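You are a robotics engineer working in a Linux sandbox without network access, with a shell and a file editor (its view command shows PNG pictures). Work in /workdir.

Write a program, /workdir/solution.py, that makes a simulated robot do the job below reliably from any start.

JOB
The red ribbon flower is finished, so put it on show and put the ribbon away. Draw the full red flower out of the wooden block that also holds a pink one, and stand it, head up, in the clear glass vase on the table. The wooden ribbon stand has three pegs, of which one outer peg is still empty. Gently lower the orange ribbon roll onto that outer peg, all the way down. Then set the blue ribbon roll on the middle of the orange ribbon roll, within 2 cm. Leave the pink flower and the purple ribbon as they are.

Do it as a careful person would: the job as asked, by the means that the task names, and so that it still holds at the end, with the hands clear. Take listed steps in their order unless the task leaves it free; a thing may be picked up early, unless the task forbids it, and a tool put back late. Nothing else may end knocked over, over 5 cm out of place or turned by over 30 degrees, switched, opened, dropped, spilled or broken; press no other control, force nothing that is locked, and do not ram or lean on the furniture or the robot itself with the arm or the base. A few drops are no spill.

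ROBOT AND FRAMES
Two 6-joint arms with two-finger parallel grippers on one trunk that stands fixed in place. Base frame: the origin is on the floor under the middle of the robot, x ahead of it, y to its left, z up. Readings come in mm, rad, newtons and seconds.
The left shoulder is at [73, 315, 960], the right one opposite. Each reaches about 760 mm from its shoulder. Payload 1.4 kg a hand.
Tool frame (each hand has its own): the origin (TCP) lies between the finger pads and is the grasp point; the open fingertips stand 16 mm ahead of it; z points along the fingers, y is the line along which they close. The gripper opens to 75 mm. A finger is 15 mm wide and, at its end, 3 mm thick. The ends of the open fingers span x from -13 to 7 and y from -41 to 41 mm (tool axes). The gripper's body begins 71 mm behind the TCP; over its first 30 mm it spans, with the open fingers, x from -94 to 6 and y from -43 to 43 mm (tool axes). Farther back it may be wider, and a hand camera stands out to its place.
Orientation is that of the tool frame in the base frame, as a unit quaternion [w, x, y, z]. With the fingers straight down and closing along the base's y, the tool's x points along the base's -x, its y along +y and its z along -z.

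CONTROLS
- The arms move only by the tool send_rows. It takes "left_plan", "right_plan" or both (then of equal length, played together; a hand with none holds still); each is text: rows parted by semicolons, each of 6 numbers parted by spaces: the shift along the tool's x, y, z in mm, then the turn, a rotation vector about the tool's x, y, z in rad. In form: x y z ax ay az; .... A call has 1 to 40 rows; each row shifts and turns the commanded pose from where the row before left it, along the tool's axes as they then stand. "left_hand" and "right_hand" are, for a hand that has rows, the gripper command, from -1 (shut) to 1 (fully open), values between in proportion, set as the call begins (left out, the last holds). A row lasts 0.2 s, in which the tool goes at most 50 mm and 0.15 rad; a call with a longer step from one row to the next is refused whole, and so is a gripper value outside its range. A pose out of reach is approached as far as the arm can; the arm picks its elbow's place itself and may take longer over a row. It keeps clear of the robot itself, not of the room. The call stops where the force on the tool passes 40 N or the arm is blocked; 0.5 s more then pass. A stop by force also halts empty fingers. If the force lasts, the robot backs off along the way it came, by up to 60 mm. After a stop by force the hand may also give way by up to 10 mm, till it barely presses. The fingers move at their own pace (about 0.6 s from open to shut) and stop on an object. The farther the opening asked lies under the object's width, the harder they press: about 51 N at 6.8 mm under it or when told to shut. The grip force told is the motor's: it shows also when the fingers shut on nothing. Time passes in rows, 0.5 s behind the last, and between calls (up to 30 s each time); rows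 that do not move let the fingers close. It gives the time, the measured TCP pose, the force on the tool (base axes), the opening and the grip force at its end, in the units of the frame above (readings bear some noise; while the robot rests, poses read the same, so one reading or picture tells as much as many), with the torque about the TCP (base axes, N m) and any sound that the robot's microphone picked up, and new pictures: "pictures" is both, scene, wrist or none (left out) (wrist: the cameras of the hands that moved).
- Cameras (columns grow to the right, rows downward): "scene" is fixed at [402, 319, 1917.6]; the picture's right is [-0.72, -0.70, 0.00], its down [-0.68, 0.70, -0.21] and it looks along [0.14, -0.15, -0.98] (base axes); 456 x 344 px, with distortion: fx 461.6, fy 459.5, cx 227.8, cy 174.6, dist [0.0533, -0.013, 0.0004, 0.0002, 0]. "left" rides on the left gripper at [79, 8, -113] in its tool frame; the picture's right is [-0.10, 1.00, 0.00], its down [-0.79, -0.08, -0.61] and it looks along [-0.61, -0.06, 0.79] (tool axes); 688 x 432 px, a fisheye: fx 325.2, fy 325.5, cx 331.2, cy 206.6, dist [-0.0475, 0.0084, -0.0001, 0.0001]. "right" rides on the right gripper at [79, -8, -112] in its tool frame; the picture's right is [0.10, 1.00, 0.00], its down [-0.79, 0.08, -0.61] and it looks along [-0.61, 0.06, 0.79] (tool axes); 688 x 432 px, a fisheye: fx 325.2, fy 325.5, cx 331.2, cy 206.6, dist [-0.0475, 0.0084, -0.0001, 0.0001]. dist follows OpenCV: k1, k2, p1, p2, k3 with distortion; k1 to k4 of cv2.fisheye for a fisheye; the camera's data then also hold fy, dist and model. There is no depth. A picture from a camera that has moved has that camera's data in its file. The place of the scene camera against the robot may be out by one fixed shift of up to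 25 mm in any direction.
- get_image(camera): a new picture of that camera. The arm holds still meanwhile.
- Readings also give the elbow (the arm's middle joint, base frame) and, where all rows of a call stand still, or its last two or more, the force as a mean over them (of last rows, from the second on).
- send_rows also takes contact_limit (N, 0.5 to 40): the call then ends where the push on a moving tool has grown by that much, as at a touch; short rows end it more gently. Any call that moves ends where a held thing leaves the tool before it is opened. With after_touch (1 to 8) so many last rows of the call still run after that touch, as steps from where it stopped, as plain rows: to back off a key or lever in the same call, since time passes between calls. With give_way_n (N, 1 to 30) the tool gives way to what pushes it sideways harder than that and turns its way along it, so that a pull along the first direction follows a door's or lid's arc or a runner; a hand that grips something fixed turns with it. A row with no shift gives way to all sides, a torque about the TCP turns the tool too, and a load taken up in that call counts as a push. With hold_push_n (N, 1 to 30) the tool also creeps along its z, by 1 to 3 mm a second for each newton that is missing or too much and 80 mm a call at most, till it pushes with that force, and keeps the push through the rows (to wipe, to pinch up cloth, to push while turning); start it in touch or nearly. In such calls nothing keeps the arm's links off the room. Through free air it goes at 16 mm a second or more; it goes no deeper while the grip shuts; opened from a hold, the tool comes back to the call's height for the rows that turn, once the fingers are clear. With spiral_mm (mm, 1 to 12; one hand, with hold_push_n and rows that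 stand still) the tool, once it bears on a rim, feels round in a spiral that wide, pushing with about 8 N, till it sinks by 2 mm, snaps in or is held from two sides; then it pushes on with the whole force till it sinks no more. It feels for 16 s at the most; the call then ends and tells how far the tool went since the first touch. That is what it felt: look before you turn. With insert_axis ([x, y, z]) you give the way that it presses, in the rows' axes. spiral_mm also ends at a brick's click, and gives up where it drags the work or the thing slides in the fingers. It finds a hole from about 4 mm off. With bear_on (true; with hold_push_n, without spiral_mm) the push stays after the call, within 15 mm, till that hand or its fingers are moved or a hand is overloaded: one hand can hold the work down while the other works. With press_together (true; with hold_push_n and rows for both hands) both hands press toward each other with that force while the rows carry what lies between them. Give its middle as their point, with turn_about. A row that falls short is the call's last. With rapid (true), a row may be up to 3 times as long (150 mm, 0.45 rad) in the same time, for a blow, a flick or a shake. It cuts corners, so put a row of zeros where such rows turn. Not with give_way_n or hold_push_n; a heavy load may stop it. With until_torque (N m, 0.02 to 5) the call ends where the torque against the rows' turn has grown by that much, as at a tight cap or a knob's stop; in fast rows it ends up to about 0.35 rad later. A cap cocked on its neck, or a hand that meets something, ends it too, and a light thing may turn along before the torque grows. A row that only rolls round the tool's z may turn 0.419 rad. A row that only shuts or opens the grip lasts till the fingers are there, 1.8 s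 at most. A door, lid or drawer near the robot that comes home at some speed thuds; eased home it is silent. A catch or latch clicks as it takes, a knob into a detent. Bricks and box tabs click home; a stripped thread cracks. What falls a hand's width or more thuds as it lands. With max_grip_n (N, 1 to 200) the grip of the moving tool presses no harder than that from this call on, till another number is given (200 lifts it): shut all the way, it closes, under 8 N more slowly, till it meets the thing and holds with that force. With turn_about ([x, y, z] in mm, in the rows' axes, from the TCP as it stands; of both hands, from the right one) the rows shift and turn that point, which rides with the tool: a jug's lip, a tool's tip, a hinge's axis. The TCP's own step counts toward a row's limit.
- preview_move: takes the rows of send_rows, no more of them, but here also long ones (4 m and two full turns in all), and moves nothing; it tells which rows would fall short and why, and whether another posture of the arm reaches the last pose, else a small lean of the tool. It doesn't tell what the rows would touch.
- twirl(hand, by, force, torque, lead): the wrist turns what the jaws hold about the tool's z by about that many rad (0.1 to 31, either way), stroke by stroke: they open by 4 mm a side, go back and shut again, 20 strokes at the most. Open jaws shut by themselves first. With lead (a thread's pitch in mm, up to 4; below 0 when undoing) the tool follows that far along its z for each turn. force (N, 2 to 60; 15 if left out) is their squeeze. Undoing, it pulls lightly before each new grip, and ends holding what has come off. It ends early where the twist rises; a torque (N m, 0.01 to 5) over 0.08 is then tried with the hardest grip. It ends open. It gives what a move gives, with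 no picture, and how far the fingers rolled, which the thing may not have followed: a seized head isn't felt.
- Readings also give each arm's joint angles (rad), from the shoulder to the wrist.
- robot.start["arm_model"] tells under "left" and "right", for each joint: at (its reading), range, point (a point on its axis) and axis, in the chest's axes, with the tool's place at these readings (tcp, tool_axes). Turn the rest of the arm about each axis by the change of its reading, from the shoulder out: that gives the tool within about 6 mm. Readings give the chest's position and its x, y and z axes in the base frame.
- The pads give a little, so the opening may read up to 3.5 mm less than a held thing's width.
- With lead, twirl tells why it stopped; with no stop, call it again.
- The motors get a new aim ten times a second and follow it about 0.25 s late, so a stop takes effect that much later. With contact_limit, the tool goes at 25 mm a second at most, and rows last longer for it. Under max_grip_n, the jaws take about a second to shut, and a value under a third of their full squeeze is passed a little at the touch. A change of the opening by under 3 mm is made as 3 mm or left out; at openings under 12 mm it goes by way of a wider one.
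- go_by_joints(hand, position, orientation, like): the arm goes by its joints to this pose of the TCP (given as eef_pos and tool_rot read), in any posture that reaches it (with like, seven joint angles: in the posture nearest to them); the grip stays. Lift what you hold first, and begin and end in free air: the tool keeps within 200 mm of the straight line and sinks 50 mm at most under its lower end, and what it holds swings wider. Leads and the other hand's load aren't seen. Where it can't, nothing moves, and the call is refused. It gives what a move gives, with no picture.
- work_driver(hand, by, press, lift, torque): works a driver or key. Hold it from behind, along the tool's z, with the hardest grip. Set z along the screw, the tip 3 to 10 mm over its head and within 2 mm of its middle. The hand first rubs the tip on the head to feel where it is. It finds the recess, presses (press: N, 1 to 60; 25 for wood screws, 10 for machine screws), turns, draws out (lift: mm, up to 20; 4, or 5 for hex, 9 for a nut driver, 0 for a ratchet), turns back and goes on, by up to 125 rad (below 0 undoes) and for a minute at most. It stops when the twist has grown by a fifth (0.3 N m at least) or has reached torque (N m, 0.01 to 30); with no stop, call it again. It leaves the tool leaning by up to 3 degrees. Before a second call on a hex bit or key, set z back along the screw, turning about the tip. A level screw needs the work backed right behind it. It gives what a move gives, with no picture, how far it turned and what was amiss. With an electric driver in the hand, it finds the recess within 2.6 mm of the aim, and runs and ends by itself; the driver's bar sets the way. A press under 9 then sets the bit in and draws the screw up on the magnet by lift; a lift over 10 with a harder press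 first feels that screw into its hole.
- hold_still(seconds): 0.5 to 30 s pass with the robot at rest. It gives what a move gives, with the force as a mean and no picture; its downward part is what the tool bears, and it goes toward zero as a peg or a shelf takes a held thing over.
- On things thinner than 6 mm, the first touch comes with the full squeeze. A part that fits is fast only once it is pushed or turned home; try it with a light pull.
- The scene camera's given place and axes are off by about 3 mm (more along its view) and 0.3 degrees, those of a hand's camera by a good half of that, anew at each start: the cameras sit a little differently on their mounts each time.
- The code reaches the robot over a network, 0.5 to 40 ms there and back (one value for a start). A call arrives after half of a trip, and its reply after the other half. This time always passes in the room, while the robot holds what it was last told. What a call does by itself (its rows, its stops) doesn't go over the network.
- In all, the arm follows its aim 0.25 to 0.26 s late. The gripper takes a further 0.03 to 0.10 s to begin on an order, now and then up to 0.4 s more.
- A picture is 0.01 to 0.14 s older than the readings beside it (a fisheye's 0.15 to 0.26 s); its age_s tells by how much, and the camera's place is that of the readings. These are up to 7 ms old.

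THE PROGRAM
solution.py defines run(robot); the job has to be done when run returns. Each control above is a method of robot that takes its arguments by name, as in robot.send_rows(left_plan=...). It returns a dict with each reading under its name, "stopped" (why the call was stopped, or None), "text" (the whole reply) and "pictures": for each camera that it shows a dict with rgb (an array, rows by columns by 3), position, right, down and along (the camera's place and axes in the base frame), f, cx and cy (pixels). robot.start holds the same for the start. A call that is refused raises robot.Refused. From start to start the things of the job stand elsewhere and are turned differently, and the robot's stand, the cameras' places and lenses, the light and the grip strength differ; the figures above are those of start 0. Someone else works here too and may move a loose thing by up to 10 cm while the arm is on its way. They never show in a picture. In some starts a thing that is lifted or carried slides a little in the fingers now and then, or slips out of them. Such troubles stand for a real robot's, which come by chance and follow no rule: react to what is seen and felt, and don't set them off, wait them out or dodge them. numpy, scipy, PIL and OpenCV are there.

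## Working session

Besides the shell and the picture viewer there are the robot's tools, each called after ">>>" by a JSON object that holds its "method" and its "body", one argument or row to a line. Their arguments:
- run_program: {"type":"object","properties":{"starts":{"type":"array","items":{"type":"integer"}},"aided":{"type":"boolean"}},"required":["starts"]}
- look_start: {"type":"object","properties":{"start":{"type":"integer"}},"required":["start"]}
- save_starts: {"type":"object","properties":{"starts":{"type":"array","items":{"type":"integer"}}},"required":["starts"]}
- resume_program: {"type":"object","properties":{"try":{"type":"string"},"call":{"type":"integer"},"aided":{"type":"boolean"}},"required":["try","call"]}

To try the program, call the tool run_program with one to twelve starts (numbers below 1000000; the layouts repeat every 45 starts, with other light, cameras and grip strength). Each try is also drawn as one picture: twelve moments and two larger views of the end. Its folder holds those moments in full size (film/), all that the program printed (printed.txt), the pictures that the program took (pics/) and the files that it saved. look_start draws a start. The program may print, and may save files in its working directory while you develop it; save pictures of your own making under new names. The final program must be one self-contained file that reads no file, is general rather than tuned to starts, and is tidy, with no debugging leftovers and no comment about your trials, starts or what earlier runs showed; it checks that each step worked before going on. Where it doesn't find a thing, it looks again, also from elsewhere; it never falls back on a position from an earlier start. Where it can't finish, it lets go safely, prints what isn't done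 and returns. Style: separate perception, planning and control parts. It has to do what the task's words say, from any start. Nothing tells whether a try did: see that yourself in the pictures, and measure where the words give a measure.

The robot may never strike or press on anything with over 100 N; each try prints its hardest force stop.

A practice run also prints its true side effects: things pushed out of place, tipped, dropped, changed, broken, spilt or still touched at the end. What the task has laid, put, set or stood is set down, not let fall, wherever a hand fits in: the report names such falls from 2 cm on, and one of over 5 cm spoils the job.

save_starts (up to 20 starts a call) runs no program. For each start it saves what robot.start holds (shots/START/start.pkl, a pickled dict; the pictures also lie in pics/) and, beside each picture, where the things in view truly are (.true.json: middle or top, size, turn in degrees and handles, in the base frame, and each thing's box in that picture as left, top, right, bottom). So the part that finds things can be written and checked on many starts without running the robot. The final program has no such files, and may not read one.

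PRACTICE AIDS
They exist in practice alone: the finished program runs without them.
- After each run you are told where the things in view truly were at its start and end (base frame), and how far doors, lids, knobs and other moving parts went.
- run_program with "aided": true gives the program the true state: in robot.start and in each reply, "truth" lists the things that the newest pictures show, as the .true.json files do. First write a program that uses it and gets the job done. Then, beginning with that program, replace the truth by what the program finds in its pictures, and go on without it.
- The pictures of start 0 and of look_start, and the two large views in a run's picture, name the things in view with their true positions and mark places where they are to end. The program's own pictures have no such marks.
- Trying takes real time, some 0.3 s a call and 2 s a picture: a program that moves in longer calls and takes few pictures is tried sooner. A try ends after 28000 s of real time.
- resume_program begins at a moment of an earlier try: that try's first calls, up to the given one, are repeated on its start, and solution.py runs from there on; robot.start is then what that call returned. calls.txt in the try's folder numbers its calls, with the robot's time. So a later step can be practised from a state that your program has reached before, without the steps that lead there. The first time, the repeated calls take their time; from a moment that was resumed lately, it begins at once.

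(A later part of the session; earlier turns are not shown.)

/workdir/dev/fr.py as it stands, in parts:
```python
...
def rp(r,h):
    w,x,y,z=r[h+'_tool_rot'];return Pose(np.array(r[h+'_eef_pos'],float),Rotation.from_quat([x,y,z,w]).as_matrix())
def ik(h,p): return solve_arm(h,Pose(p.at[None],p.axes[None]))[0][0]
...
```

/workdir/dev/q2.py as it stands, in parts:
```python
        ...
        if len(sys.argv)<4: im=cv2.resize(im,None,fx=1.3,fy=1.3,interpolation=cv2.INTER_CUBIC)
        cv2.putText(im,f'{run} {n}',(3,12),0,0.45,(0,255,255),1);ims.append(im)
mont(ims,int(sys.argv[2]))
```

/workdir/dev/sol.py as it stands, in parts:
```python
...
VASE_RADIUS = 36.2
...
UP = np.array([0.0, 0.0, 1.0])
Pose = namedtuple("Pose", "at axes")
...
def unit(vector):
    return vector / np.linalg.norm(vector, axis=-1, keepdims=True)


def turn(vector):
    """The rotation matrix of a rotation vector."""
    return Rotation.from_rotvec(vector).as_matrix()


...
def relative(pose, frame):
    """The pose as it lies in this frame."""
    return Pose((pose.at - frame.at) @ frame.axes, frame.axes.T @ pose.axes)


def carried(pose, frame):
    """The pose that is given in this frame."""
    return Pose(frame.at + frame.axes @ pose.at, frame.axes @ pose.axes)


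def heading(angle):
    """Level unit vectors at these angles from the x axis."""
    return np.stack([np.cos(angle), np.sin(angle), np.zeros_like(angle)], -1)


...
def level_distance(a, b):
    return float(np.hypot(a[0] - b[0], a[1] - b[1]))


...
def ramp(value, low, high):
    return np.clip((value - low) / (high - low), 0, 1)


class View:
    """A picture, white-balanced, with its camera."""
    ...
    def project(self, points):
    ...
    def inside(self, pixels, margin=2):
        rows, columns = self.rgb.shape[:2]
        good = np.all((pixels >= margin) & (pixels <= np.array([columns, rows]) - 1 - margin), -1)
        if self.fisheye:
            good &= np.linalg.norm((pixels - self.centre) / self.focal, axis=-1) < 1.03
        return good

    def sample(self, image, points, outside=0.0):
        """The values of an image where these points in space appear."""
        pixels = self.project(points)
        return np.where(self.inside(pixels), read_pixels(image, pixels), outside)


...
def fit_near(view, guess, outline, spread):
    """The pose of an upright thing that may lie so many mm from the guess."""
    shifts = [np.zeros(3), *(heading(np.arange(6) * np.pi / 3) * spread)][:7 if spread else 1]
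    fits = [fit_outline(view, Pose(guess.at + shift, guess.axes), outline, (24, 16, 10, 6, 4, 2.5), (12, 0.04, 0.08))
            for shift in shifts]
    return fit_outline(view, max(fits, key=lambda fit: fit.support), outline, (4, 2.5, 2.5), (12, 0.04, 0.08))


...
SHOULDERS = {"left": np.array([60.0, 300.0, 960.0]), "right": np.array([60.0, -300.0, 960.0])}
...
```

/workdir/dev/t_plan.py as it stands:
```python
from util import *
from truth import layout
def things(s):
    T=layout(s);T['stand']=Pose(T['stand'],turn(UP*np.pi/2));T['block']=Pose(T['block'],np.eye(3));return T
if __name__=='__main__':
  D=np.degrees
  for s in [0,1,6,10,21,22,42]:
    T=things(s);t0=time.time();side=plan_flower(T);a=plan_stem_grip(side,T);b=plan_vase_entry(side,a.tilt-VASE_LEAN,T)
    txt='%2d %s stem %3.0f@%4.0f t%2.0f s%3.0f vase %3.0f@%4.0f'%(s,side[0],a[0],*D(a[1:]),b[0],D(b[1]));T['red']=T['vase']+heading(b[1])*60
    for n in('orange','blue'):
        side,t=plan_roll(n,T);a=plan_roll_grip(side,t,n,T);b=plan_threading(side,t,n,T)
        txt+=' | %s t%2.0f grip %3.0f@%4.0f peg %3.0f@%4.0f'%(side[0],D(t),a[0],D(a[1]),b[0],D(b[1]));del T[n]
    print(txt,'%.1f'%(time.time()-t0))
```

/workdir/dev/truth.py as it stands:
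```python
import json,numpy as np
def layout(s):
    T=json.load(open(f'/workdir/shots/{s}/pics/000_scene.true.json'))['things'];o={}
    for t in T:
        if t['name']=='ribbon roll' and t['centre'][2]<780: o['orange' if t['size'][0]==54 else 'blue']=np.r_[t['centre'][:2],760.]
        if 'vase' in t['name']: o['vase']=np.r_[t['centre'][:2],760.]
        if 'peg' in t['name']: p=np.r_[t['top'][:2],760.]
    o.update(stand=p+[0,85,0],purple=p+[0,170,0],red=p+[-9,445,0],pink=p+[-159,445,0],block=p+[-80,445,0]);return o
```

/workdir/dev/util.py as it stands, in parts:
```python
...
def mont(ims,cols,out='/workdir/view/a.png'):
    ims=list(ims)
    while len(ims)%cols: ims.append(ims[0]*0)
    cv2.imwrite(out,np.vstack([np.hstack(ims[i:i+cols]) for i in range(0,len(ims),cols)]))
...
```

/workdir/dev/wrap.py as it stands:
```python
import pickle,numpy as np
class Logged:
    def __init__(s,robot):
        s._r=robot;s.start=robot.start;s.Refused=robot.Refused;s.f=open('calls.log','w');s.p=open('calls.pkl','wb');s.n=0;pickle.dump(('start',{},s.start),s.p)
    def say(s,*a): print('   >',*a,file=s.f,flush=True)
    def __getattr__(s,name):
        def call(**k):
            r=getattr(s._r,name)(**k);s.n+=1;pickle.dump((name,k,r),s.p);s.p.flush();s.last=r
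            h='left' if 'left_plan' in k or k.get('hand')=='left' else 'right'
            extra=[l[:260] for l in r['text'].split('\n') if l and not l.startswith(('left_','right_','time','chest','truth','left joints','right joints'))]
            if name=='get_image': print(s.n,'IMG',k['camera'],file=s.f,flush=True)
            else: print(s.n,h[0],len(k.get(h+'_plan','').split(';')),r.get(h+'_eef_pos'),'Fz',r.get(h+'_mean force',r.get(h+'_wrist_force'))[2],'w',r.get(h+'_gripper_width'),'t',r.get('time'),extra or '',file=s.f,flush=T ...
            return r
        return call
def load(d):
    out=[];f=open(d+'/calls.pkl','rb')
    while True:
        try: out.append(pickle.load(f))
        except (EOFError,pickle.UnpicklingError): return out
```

View /workdir/view/a.png

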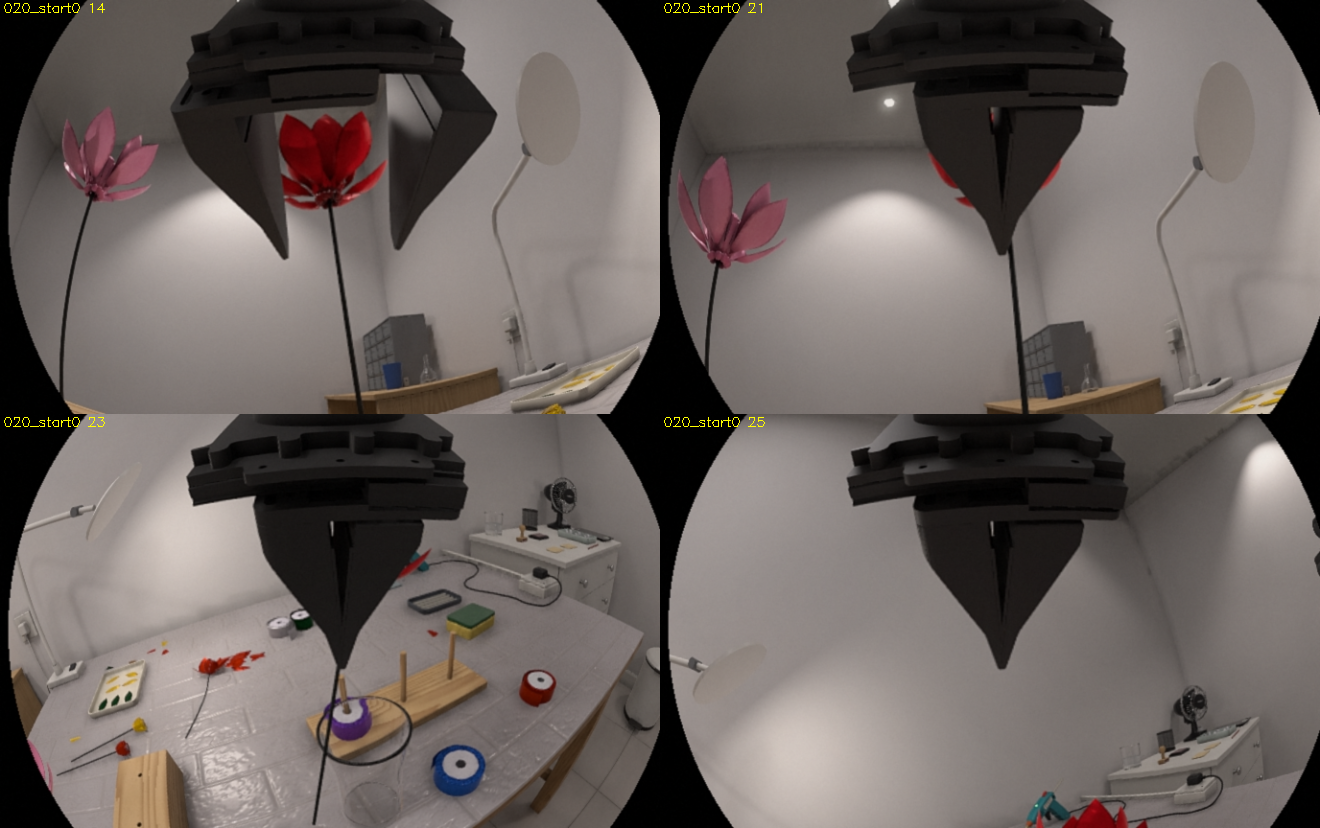

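```bash
cd /workdir && cat > dev/je.py <<'E'
import sys; sys.path.insert(0,'/workdir/dev')
from util import *
from wrap import load
from fr import rp,ik
from t_plan import things
def errs(run,every=1,maxn=400):
    s=int(run.split('start')[1]);T=things(s%45);C=load('/workdir/runs/'+run);last=C[0][2];out=[];tw={h:np.eye(3) for h in SHOULDERS};seen={}
    for n,(name,k,r) in enumerate(C[:maxn]):
        if name=='send_rows': last=r
        if name!='get_image' or k['camera']=='scene': continue
        h=k['camera'];read=rp(last,h)
        if h in seen and np.linalg.norm(seen[h].at-read.at)<25 and np.linalg.norm(seen[h].axes-read.axes)<0.1: continue
        seen[h]=read
        v=View(r['pictures'][h]);cam=relative(Pose(v.origin,v.axes),read);P=Pose(read.at,read.axes@tw[h]);v.origin,v.axes=carried(cam,P)
        best=None
        for nm,o,tn in (('stand',stand_outline,'ribbon stand'),('block',block_outline,'flower stand')):
            tt=[t for t in r['truth'] if t['name']==tn]
            if tt and level_distance(tt[0]['centre'],T[nm].at)>1.1: continue
            pts=T[nm].at+np.array([[x,y,10] for x in(-100,0,100) for y in (-40,40)])@T[nm].axes.T
            if v.inside(v.project(pts)).sum()<4 or np.linalg.norm(T[nm].at-v.origin)>480: continue
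            f=fit_near(v,T[nm],o,15)
            if f.support>0.65 and (best is None or f.support>best[0].support): best=f,nm
        if best is None: continue
        f,nm=best;true=carried(relative(P,Pose(f.at,f.axes)),T[nm]);tw[h]=read.axes.T@true.axes
        out.append((n,h,nm,f.support,read,true))
    return out
if __name__=='__main__':
    from multiprocessing import Pool
    runs=sys.argv[1:];res=dict(zip(runs,Pool(2).map(errs,runs)));pickle.dump(res,open('/workdir/dev/je.pkl','wb'))
    np.set_printoptions(formatter={'float':lambda x:'%5.1f'%x})
    for run,out in res.items():
        print(run)
        for n,h,nm,sup,read,true in out[:9]: print('%3d'%n,h[0],nm[0],'q',ik(h,read),'dq',np.degrees(ik(h,true)-ik(h,read)),'dp',true.at-read.at)
E
OMP_NUM_THREADS=1 python3 dev/je.py 019_start1 019_start11 020_start5 020_start21
```

```text
019_start1
  7 r s q [ -0.2   0.4   0.4   0.2   0.0  -0.0] dq [  0.8  -1.2   1.8  -0.9  -1.3  -1.7] dp [ -4.8   2.0   0.6]
 10 r s q [ -0.2   0.5   0.4   0.1   0.0   0.0] dq [  0.8  -1.1   1.9  -1.2  -1.4  -1.7] dp [ -4.6   1.8   0.4]
 44 r s q [ -0.4   0.6   0.3   0.1   0.2  -0.5] dq [  1.1  -1.1   2.0  -0.9   0.2  -1.6] dp [ -3.3  10.4  -0.1]
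 67 r s q [ -0.4   0.7  -0.2   1.0   0.6  -1.4] dq [  0.4  -0.8   1.2  -0.3  -1.0  -2.6] dp [ -2.1   1.5  -0.3]
 69 r s q [ -0.5   0.8  -0.2   1.0   0.6  -1.5] dq [  0.5  -0.8   1.8  -1.0  -0.7  -2.6] dp [ -1.2   3.0  -2.2]
156 r s q [  0.4   0.5   0.3   0.2   0.0   0.0] dq [  1.0  -0.9   1.2  -0.6  -2.2  -1.9] dp [ -3.0  -1.4   1.2]
159 r s q [  0.4   0.6   0.3   0.2   0.0   0.0] dq [  0.9  -0.8   1.4  -0.9  -2.2  -2.1] dp [ -2.9  -1.9   0.3]
177 r b q [  0.4   0.7   0.3   0.1  -0.0  -0.0] dq [  7.8  23.1 -39.8  17.6  -6.2   3.1] dp [ 72.1  93.2 -18.0]
181 r s q [  0.3   0.5   0.2   0.3   0.3  -0.4] dq [  1.0  -0.9   1.5  -0.9  -2.0  -2.1] dp [ -3.1  -0.3  -0.4]
019_start11
 26 r s q [  0.1   0.0   0.9   0.2   0.3  -0.5] dq [  0.4  -1.5   0.7   0.3   0.1  -2.1] dp [ -2.0   0.9   3.7]
 30 r s q [  0.3   0.3   0.7   0.0   0.2  -0.3] dq [  0.1  -1.2   0.7   0.0   0.0  -2.1] dp [ -1.3  -1.1   3.7]
 75 r s q [  0.2   0.4   0.4   0.8   0.6  -1.5] dq [  0.2  -1.0   0.7  -0.2   0.3  -2.4] dp [  0.2   1.9   3.3]
 90 r s q [  0.2   0.5   0.6   0.6   0.6  -1.4] dq [  0.1  -0.9   0.8  -0.7   0.4  -2.4] dp [  1.4   1.5   2.2]
 94 r s q [  0.5   0.1   0.8   0.2  -0.2   0.5] dq [  0.4  -1.0   0.6   0.1  -0.2  -1.9] dp [ -2.9  -0.7   2.3]
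 96 r s q [  0.5   0.2   0.7   0.4  -0.5   1.0] dq [ -0.2  -0.6   0.8  -0.9   0.4  -2.7] dp [ -1.4  -2.2   0.1]
 98 r s q [  0.6   0.3   0.5   0.7  -0.6   1.5] dq [ -0.3  -0.9   1.0  -0.8   0.4  -2.7] dp [ -2.6  -2.5   0.6]
100 r s q [  0.7   0.3   0.5   0.1   0.0   0.0] dq [ -0.1  -0.6   0.7  -0.4  -0.0  -2.7] dp [  0.4  -3.0   0.9]
102 r s q [  0.8   0.4   0.5   0.1   0.0   0.0] dq [ -0.1  -0.5   0.7  -0.6  -0.0  -2.8] dp [  1.1  -3.2   0.5]
020_start5
  7 l b q [  0.2   0.3   0.3   0.8  -0.9   1.4] dq [ -0.3  -1.7   1.5  -1.5   0.4  -1.9] dp [ -2.9  -1.5   3.0]
 21 l s q [ -0.7   0.6  -0.6   1.1   0.3  -0.6] dq [ -0.3   0.2  -1.2   0.4   0.4  -1.4] dp [  1.0  -3.5   4.8]
 28 l s q [ -0.7   0.6  -0.6   1.2   0.3  -0.6] dq [ -0.4  -0.1  -0.8  -0.0   0.3  -1.3] dp [  0.3  -4.7   5.8]
 42 r s q [ -0.1   0.2   0.3   0.6   0.3  -0.6] dq [  0.1   1.8  -2.6   3.8  -0.5   1.1] dp [ -3.5   0.6  -2.4]
 45 r s q [ -0.2  -0.0   0.9   0.2  -0.0  -0.0] dq [  0.7   2.0  -1.3   1.8   0.1   1.3] dp [ -1.4   5.2  -5.9]
 47 r s q [ -0.4   0.1   0.8   0.1   0.4  -0.7] dq [  0.7   1.6  -1.4   2.1  -0.1   1.4] dp [ -1.5   5.7  -5.2]
 62 r s q [ -0.1   0.5   0.1   0.5   0.4  -0.7] dq [ -0.2   1.7  -2.2   3.2   0.1   0.9] dp [ -3.4  -0.4  -5.2]
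130 r s q [ -0.1   0.5   0.1   0.4   0.4  -0.7] dq [  0.0   2.2  -3.1   3.9   0.3   0.4] dp [ -1.4   1.4  -5.1]
151 r s q [ -0.1   0.2   0.4   0.5   0.4  -0.6] dq [  0.0   1.8  -2.6   3.7  -0.4   0.9] dp [ -2.9   0.1  -2.7]
020_start21
  7 r b q [  0.7   1.0  -0.6   0.6   0.8  -0.8] dq [  1.4  -2.0   3.0  -3.3  -3.2   2.1] dp [ -3.4   6.3   3.1]
 22 r b q [  1.1   0.6  -0.6   1.1  -0.2   0.3] dq [  2.2  -0.0  -0.0  -2.1  -3.8   2.2] dp [ -4.2  12.6   3.8]
 29 r b q [  1.1   0.6  -0.5   1.0  -0.2   0.4] dq [  2.2  -0.4   0.7  -2.5  -3.6   2.0] dp [ -4.7  11.9   4.3]
 43 r s q [  0.3   0.1   0.4   0.5   0.2  -0.3] dq [  1.0  -2.9   1.9  -2.1  -2.8   2.1] dp [ -0.5  -0.2   9.3]
 46 r s q [  0.7  -0.0   0.7   0.7  -0.5   1.3] dq [  2.4  -2.7   1.9  -1.4  -3.3   3.8] dp [  0.4   3.1   6.0]
 48 r s q [  0.3  -0.1   1.0   0.3   0.4  -0.8] dq [  1.1  -3.3   1.7  -1.7  -2.5   2.2] dp [  1.3  -0.7   6.9]
 51 r s q [  0.3   0.1   1.0   0.1   0.5  -0.8] dq [  0.8  -2.9   2.2  -2.8  -2.5   2.0] dp [  2.4  -1.7   5.3]
 61 r s q [  0.2   0.3   0.2   0.4   0.3  -0.4] dq [  1.0  -2.7   2.6  -2.8  -2.5   1.9] dp [ -1.1   1.5   8.2]
 73 r s q [  0.2   0.4   0.3   0.3   0.3  -0.4] dq [  0.8  -2.4   2.4  -2.9  -2.4   1.9] dp [  0.4   0.5   7.9]
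```

```bash
cd /workdir && cat > dev/q3.py <<'E'
import sys; sys.path.insert(0,'/workdir/dev')
from util import *
from wrap import load
from fr import rp,ik
for run in sys.argv[1:]:
    C=load('/workdir/runs/'+run);t=''
    first=[n for n,c in enumerate(C) if c[0]=='get_image' and c[1]['camera']!='scene'][0];h=C[first][1]['camera']
    grip=[n for n,c in enumerate(C) if c[0]=='send_rows' and c[1].get(h+'_hand')==-1][0]
    for n in (first-1,grip):
        p=rp(C[n][2],h);t+=' | %s az %.0f tilt %.0f q %s'%(p.at.round(),np.degrees(np.arctan2(*p.axes[1::-1,2])),np.degrees(np.arccos(-p.axes[2,2])),ik(h,p).round(1))
    print(run,t)
E
python3 dev/q3.py 020_start{0,3,5,10,21,26}; sed -n 6,16p runs/020_start0/calls.log | cut -c1-150
```

```text
020_start0  | [553. 368. 901.] az 53 tilt 55 q [-0.   0.5  0.1  0.2  0.7 -0.7] | [690. 482. 893.] az 76 tilt 83 q [ 0.   1.3 -0.9  0.   1.3 -0.4]
020_start3  | [528. 369. 897.] az -70 tilt 55 q [ 0.4  0.8 -0.5  1.2 -1.   1.6] | [632. 234. 894.] az -61 tilt 92 q [ 0.2  1.  -0.  -1.1 -1.2 -0.2]
020_start5  | [428. 271. 895.] az -72 tilt 54 q [ 0.2  0.3  0.3  0.8 -0.9  1.4] | [528. 135. 894.] az -68 tilt 90 q [-0.   0.8  0.5 -1.3 -1.2 -0. ]
020_start10  | [426. 584. 896.] az -44 tilt 55 q [ 0.9  0.9 -0.5  1.4 -0.9  1.7] | [571. 484. 893.] az -51 tilt 85 q [ 0.6  1.  -0.4  0.5 -1.5  1.1]
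020_start21  | [452. 147. 898.] az 99 tilt 55 q [ 0.7  1.  -0.6  0.6  0.8 -0.8] | [485. 271. 892.] az 91 tilt 94 q [ 0.8  1.4 -0.8 -0.7  0.8  0.1]
020_start26  | [550. 486. 899.] az -52 tilt 54 q [ 0.6  1.  -0.7  1.2 -0.9  1.4] | [675. 382. 892.] az -61 tilt 91 q [ 0.4  1.3 -0.7 -0.8 -1.5 -0.2]
   > survey orange[580. -58. 760.] blue[548. 138. 760.] vase[568. 238. 760.] pink[520. 482. 760.] purple[684. 208. 760.] stand[683.4 125.4 760. ] yaw 
   > plan_flower left
   > == draw_flower
6 l 25 [553.3, 367.5, 900.8] Fz 2.4 w 75.0 t 19.5 
7 IMG left
   > fit_near at [600.4 475.7 738. ] lean [1.6 3.8] yaw 1 sup 0.92
   > find_stem (array([678.3, 488.6, 801.8]), array([675.4, 491.4, 914.8]))
8 l 5 [552.0, 367.3, 899.2] Fz 0.52 w 50.0 t 25.2 
9 l 29 [662.3, 408.5, 899.0] Fz 0.8 w 50.0 t 33.1 
10 IMG left
   > find_stem (array([686.7, 486.5, 802.1]), array([684.2, 489.2, 915.1]))
```

```bash
cd /workdir && for s in 3 5 10 21 26; do echo $s; sed -n '/== stand_flower/,/== locate_stand/p' runs/020_start$s/calls.log | grep -v -e find_stem -e survey -e '==' -e plan_| cut -c1-75 | sed 's/   > fit_near//' | awk '/IMG/{printf "%s: ",$1;next} /sup/{print;next} /w 1\./{z=$6; printf "(%s) ",z}' ; echo; done
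```

```text
3
(986.6]) 21:  at [637.  134.  883.3] lean [-0.2 -4.1] yaw -0 sup 0.73
(1051.3]) 23: (914.0]) 25:  at [638.5 123.3 884.4] lean [ 1.9 -1. ] yaw 0 sup 0.73
(892.3]) (895.4]) 28: (892.6]) (892.2]) 34: 35: 
5
(1000.9]) 21:  at [483.   11.5 883.1] lean [-0.3 -0.2] yaw -0 sup 0.92
(1041.3]) 23: (922.4]) 25:  at [492.2  11.4 891.9] lean [-9.1 -4.2] yaw 0 sup 0.37
(1033.3]) (1000.0]) 28:  at [483.1  13.1 881.5] lean [ 0.3 -0.3] yaw 0 sup 0.88
(1043.2]) 30: (920.6]) 32:  at [492.6  11.  893.2] lean [-10.6  -4.4] yaw 0 sup 0.34
(901.1]) 34: (895.7]) 39: 40: 
10
(1086.4]) (1095.4]) (993.5]) 26:  at [491.7 370.9 890.1] lean [-3.  -3.6] yaw -0 sup 0.85
(1040.9]) 28: (919.6]) 30:  at [496.1 372.4 891.9] lean [-0.1  2.4] yaw 0 sup 0.74
(900.6]) (904.6]) 33: (903.4]) (903.6]) 39: 40: 
21
(995.4]) 22:  at [353.5 156.9 878. ] lean [2.3 2.5] yaw -0 sup 0.82
(1049.9]) 24: (913.4]) 26:  at [326.3 156.1 884.1] lean [-6.6 -6.3] yaw -0 sup 0.29
(1033.1]) (996.6]) 29:  at [355.7 158.2 880.2] lean [0.6 1.2] yaw -0 sup 0.80
(1040.5]) 31: (921.6]) 33:  at [320.2 139.7 882.1] lean [-2.9 -2.9] yaw -0 sup 0.32
(901.9]) 35: (896.5]) 40: 41: 
26
(1001.1]) 23:  at [577.  156.  886.8] lean [-3.3 -1.7] yaw -0 sup 0.85
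(1044.4]) 25: (916.8]) 27:  at [574.  147.9 889.1] lean [0.3 0.5] yaw 0 sup 0.76
(898.5]) 29: (892.4]) 34: 35: 
```

```bash
cd /workdir && cat > dev/q4.py <<'E'
import sys; sys.path.insert(0,'/workdir/dev')
from util import *
from wrap import load
ims=[]
for run,ns in eval(sys.argv[1]):
    C=load('/workdir/runs/'+run)
    for n in ns:
        name,k,r=C[n];im=np.ascontiguousarray(r['pictures'][k['camera']]['rgb'][::-1,::-1,::-1][200:,200:520])
        cv2.putText(im,f'{run} {n}',(3,12),0,0.45,(0,0,255),1);ims.append(im)
mont(ims,int(sys.argv[2]))
E
python3 dev/q4.py "[('020_start3',[25,28]),('020_start5',[25,34]),('020_start10',[30,33]),('020_start21',[26,35]),('020_start26',[27,29])]" 4
```

```text
(no output)
```

View /workdir/view/a.png

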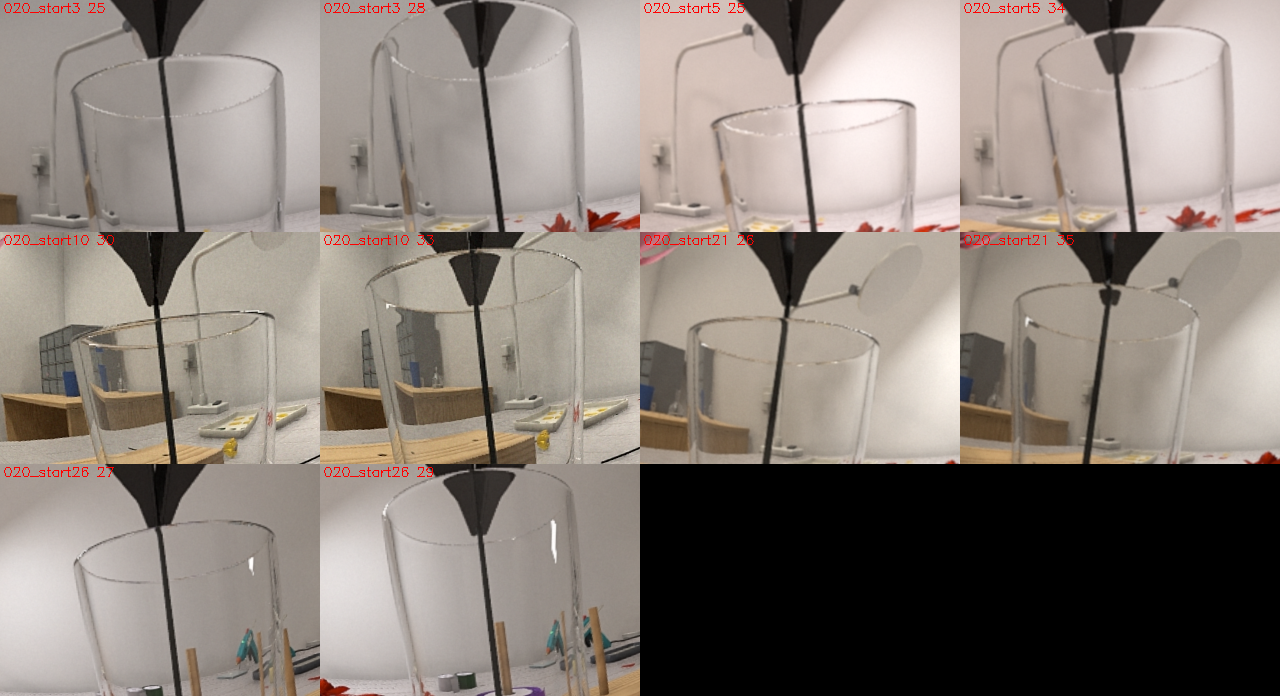

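```bash
cd /workdir && cat > dev/t_rim3.py <<'E'
import sys; sys.path.insert(0,'/workdir/dev')
from util import *
from wrap import load
from fr import rp
def glass(view, guess):
    grey = np.log(cv2.GaussianBlur(view.grey, (0, 0), 0.9) + 0.1)
    across, down = (np.abs(cv2.Sobel(grey, -1, *order)) / 8 for order in ((1, 0), (0, 1)))
    upright, level = (cv2.blur(cv2.dilate(ramp(a - 0.5 * b, 0.003, 0.015), np.ones((3, 3))), (3, 3)) for a, b in ((across, down), (down, across)))
    towards = np.arctan2(*(view.origin - guess)[1::-1])
    graze = np.arccos(VASE_RADIUS / level_distance(view.origin, guess))
    parts = [(level, heading(towards + np.linspace(-0.85, 0.85, 16) * graze) * VASE_RADIUS, 4 * UP),
             (level, -heading(towards + np.linspace(-1.2, 1.2, 16)) * VASE_RADIUS, -4 * UP)]
    parts += [(upright, way * (VASE_RADIUS+0.5) - np.linspace(2, 36, 10)[:, None] * UP, 4 * way) for way in heading(towards + np.array([-graze, graze]))]
    ahead = -heading(towards)
    shifts = np.array(list(product(np.arange(-21, 22, 3), np.arange(-21, 22, 1.5), np.arange(-15, 16, 1.5)))) @ [ahead, np.cross(UP, ahead), UP]
    options = []
    for roll in (-0.06, 0, 0.06):
        shares = []
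        for image, points, beside in parts:
            points = guess + shifts[:, None] + points @ turn(ahead * roll).T
            shares.append((view.sample(image, points) - 0.4 * view.sample(image, points + beside)).mean(1))
        score = (np.mean(shares, 0) + np.min(shares, 0)) / 2
        k=score.argmax();options.append((score.max(), guess + shifts[k],roll,np.array(shares)[:,k]))
    return max(options, key=lambda option: option[0]),parts,ahead
CASES=[('020_start3',[25,28],[638,127,884]),('020_start5',[25,32,34],[483,11.5,883]),('020_start10',[30,33],[492,371,890]),('020_start21',[26,33,35],[354,157,879]),('020_start26',[27,29],[577,156,887]),('017_start11',[40,47],[465,185,880]),('017_start1',[28],[527,48,890])]
ims=[]
for run,ns,g in CASES:
    C=load('/workdir/runs/'+run)
    for n in ns:
        h=C[n][1]['camera'];v=View(C[n][2]['pictures'][h]);read=rp(C[n-1][2],h);g=np.array(g,float)
        # twist as the program had it: the command was level about y
        az=np.arctan2(*read.axes[1::-1,2]);P=Pose(read.at,turn(np.cross(read.axes[:,1],unit(read.axes[:,1]*[1,1,0])))@read.axes)
        v.origin,v.axes=carried(relative(Pose(v.origin,v.axes),read),P)
        t=time.time();(s,at,roll,sh),parts,ahead=glass(v,g);t=time.time()-t
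        neg=[glass(v,g+np.cross(UP,ahead)*d)[0][0] for d in (-90,-60,60,90)]
        print(run,n,'%.2f'%s,at.round(),(at-read.at)@np.c_[ahead,np.cross(UP,ahead),UP].round(1),roll,sh.round(2),'neg',np.round(neg,2),'%.1fs'%t)
        im=np.ascontiguousarray(C[n][2]['pictures'][h]['rgb'][...,::-1])
        for _,pts,_ in parts:
            for u in v.project(at+pts@turn(ahead*roll).T): cv2.circle(im,np.int32(u.round()),1,(0,255,0),-1)
        ims.append(im[::-1,::-1][200:,200:520])
mont(ims,5)
E
python3 dev/t_rim3.py
```

```text
020_start3 25 0.64 [630. 124. 882.] [-19.23  -0.4  -31.5 ] 0 [0.77 0.67 0.79 0.58] neg [0.14 0.19 0.35 0.35] 1.5s
020_start3 28 0.69 [634. 122. 882.] [-14.2    0.95 -12.9 ] 0.06 [0.64 0.7  0.95 0.64] neg [0.14 0.17 0.26 0.25] 1.2s
020_start5 25 0.81 [495.  13. 886.] [  2.35  -1.49 -36.4 ] 0 [0.98 0.75 0.92 0.8 ] neg [0.14 0.26 0.27 0.36] 1.5s
020_start5 32 0.84 [495.  12. 886.] [  0.73  -5.45 -34.6 ] 0 [0.85 0.87 0.85 0.83] neg [0.14 0.23 0.29 0.35] 1.0s
020_start5 34 0.69 [470.  13. 882.] [-22.52   3.27 -19.6 ] 0.06 [0.62 0.67 0.82 0.93] neg [0.13 0.16 0.26 0.33] 0.9s
020_start10 30 0.77 [494. 369. 892.] [ -0.91  -3.73 -28.1 ] 0 [0.9  0.9  0.71 0.82] neg [0.2  0.3  0.49 0.39] 0.9s
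020_start10 33 0.67 [488. 366. 892.] [-18.82   3.4  -13.1 ] 0 [0.85 0.85 0.59 0.72] neg [0.2  0.35 0.4  0.21] 0.8s
020_start21 26 0.60 [364. 169. 880.] [  0.14   3.5  -32.9 ] -0.06 [0.82 0.63 0.66 0.53] neg [0.14 0.19 0.42 0.19] 1.3s
020_start21 33 0.61 [363. 170. 880.] [  0.84   4.99 -41.1 ] -0.06 [0.61 0.77 0.54 0.79] neg [0.16 0.16 0.42 0.21] 0.8s
020_start21 35 0.55 [360. 168. 880.] [ -0.05   4.01 -21.4 ] 0 [0.52 0.49 0.76 0.69] neg [0.14 0.17 0.39 0.19] 0.8s
020_start26 27 0.75 [577. 147. 890.] [ -3.66  -6.31 -26.8 ] 0 [0.87 0.83 0.71 0.75] neg [0.28 0.29 0.23 0.2 ] 0.9s
020_start26 29 0.65 [577. 147. 892.] [-3.13 -1.46 -7.  ] 0 [0.83 0.56 0.87 0.7 ] neg [0.24 0.23 0.26 0.25] 1.2s
017_start11 40 0.78 [479. 183. 878.] [  3.45  -4.92 -42.2 ] 0.06 [0.73 0.89 0.87 0.86] neg [0.18 0.32 0.43 0.38] 0.9s
017_start11 47 0.71 [477. 181. 878.] [ -1.25  -6.01 -40.6 ] 0.06 [0.68 0.85 0.67 0.84] neg [0.19 0.26 0.35 0.36] 1.3s
017_start1 28 0.81 [530.  47. 893.] [ -7.55  -2.71 -28.9 ] 0 [0.91 0.87 0.83 0.77] neg [0.17 0.22 0.27 0.35] 1.3s
```

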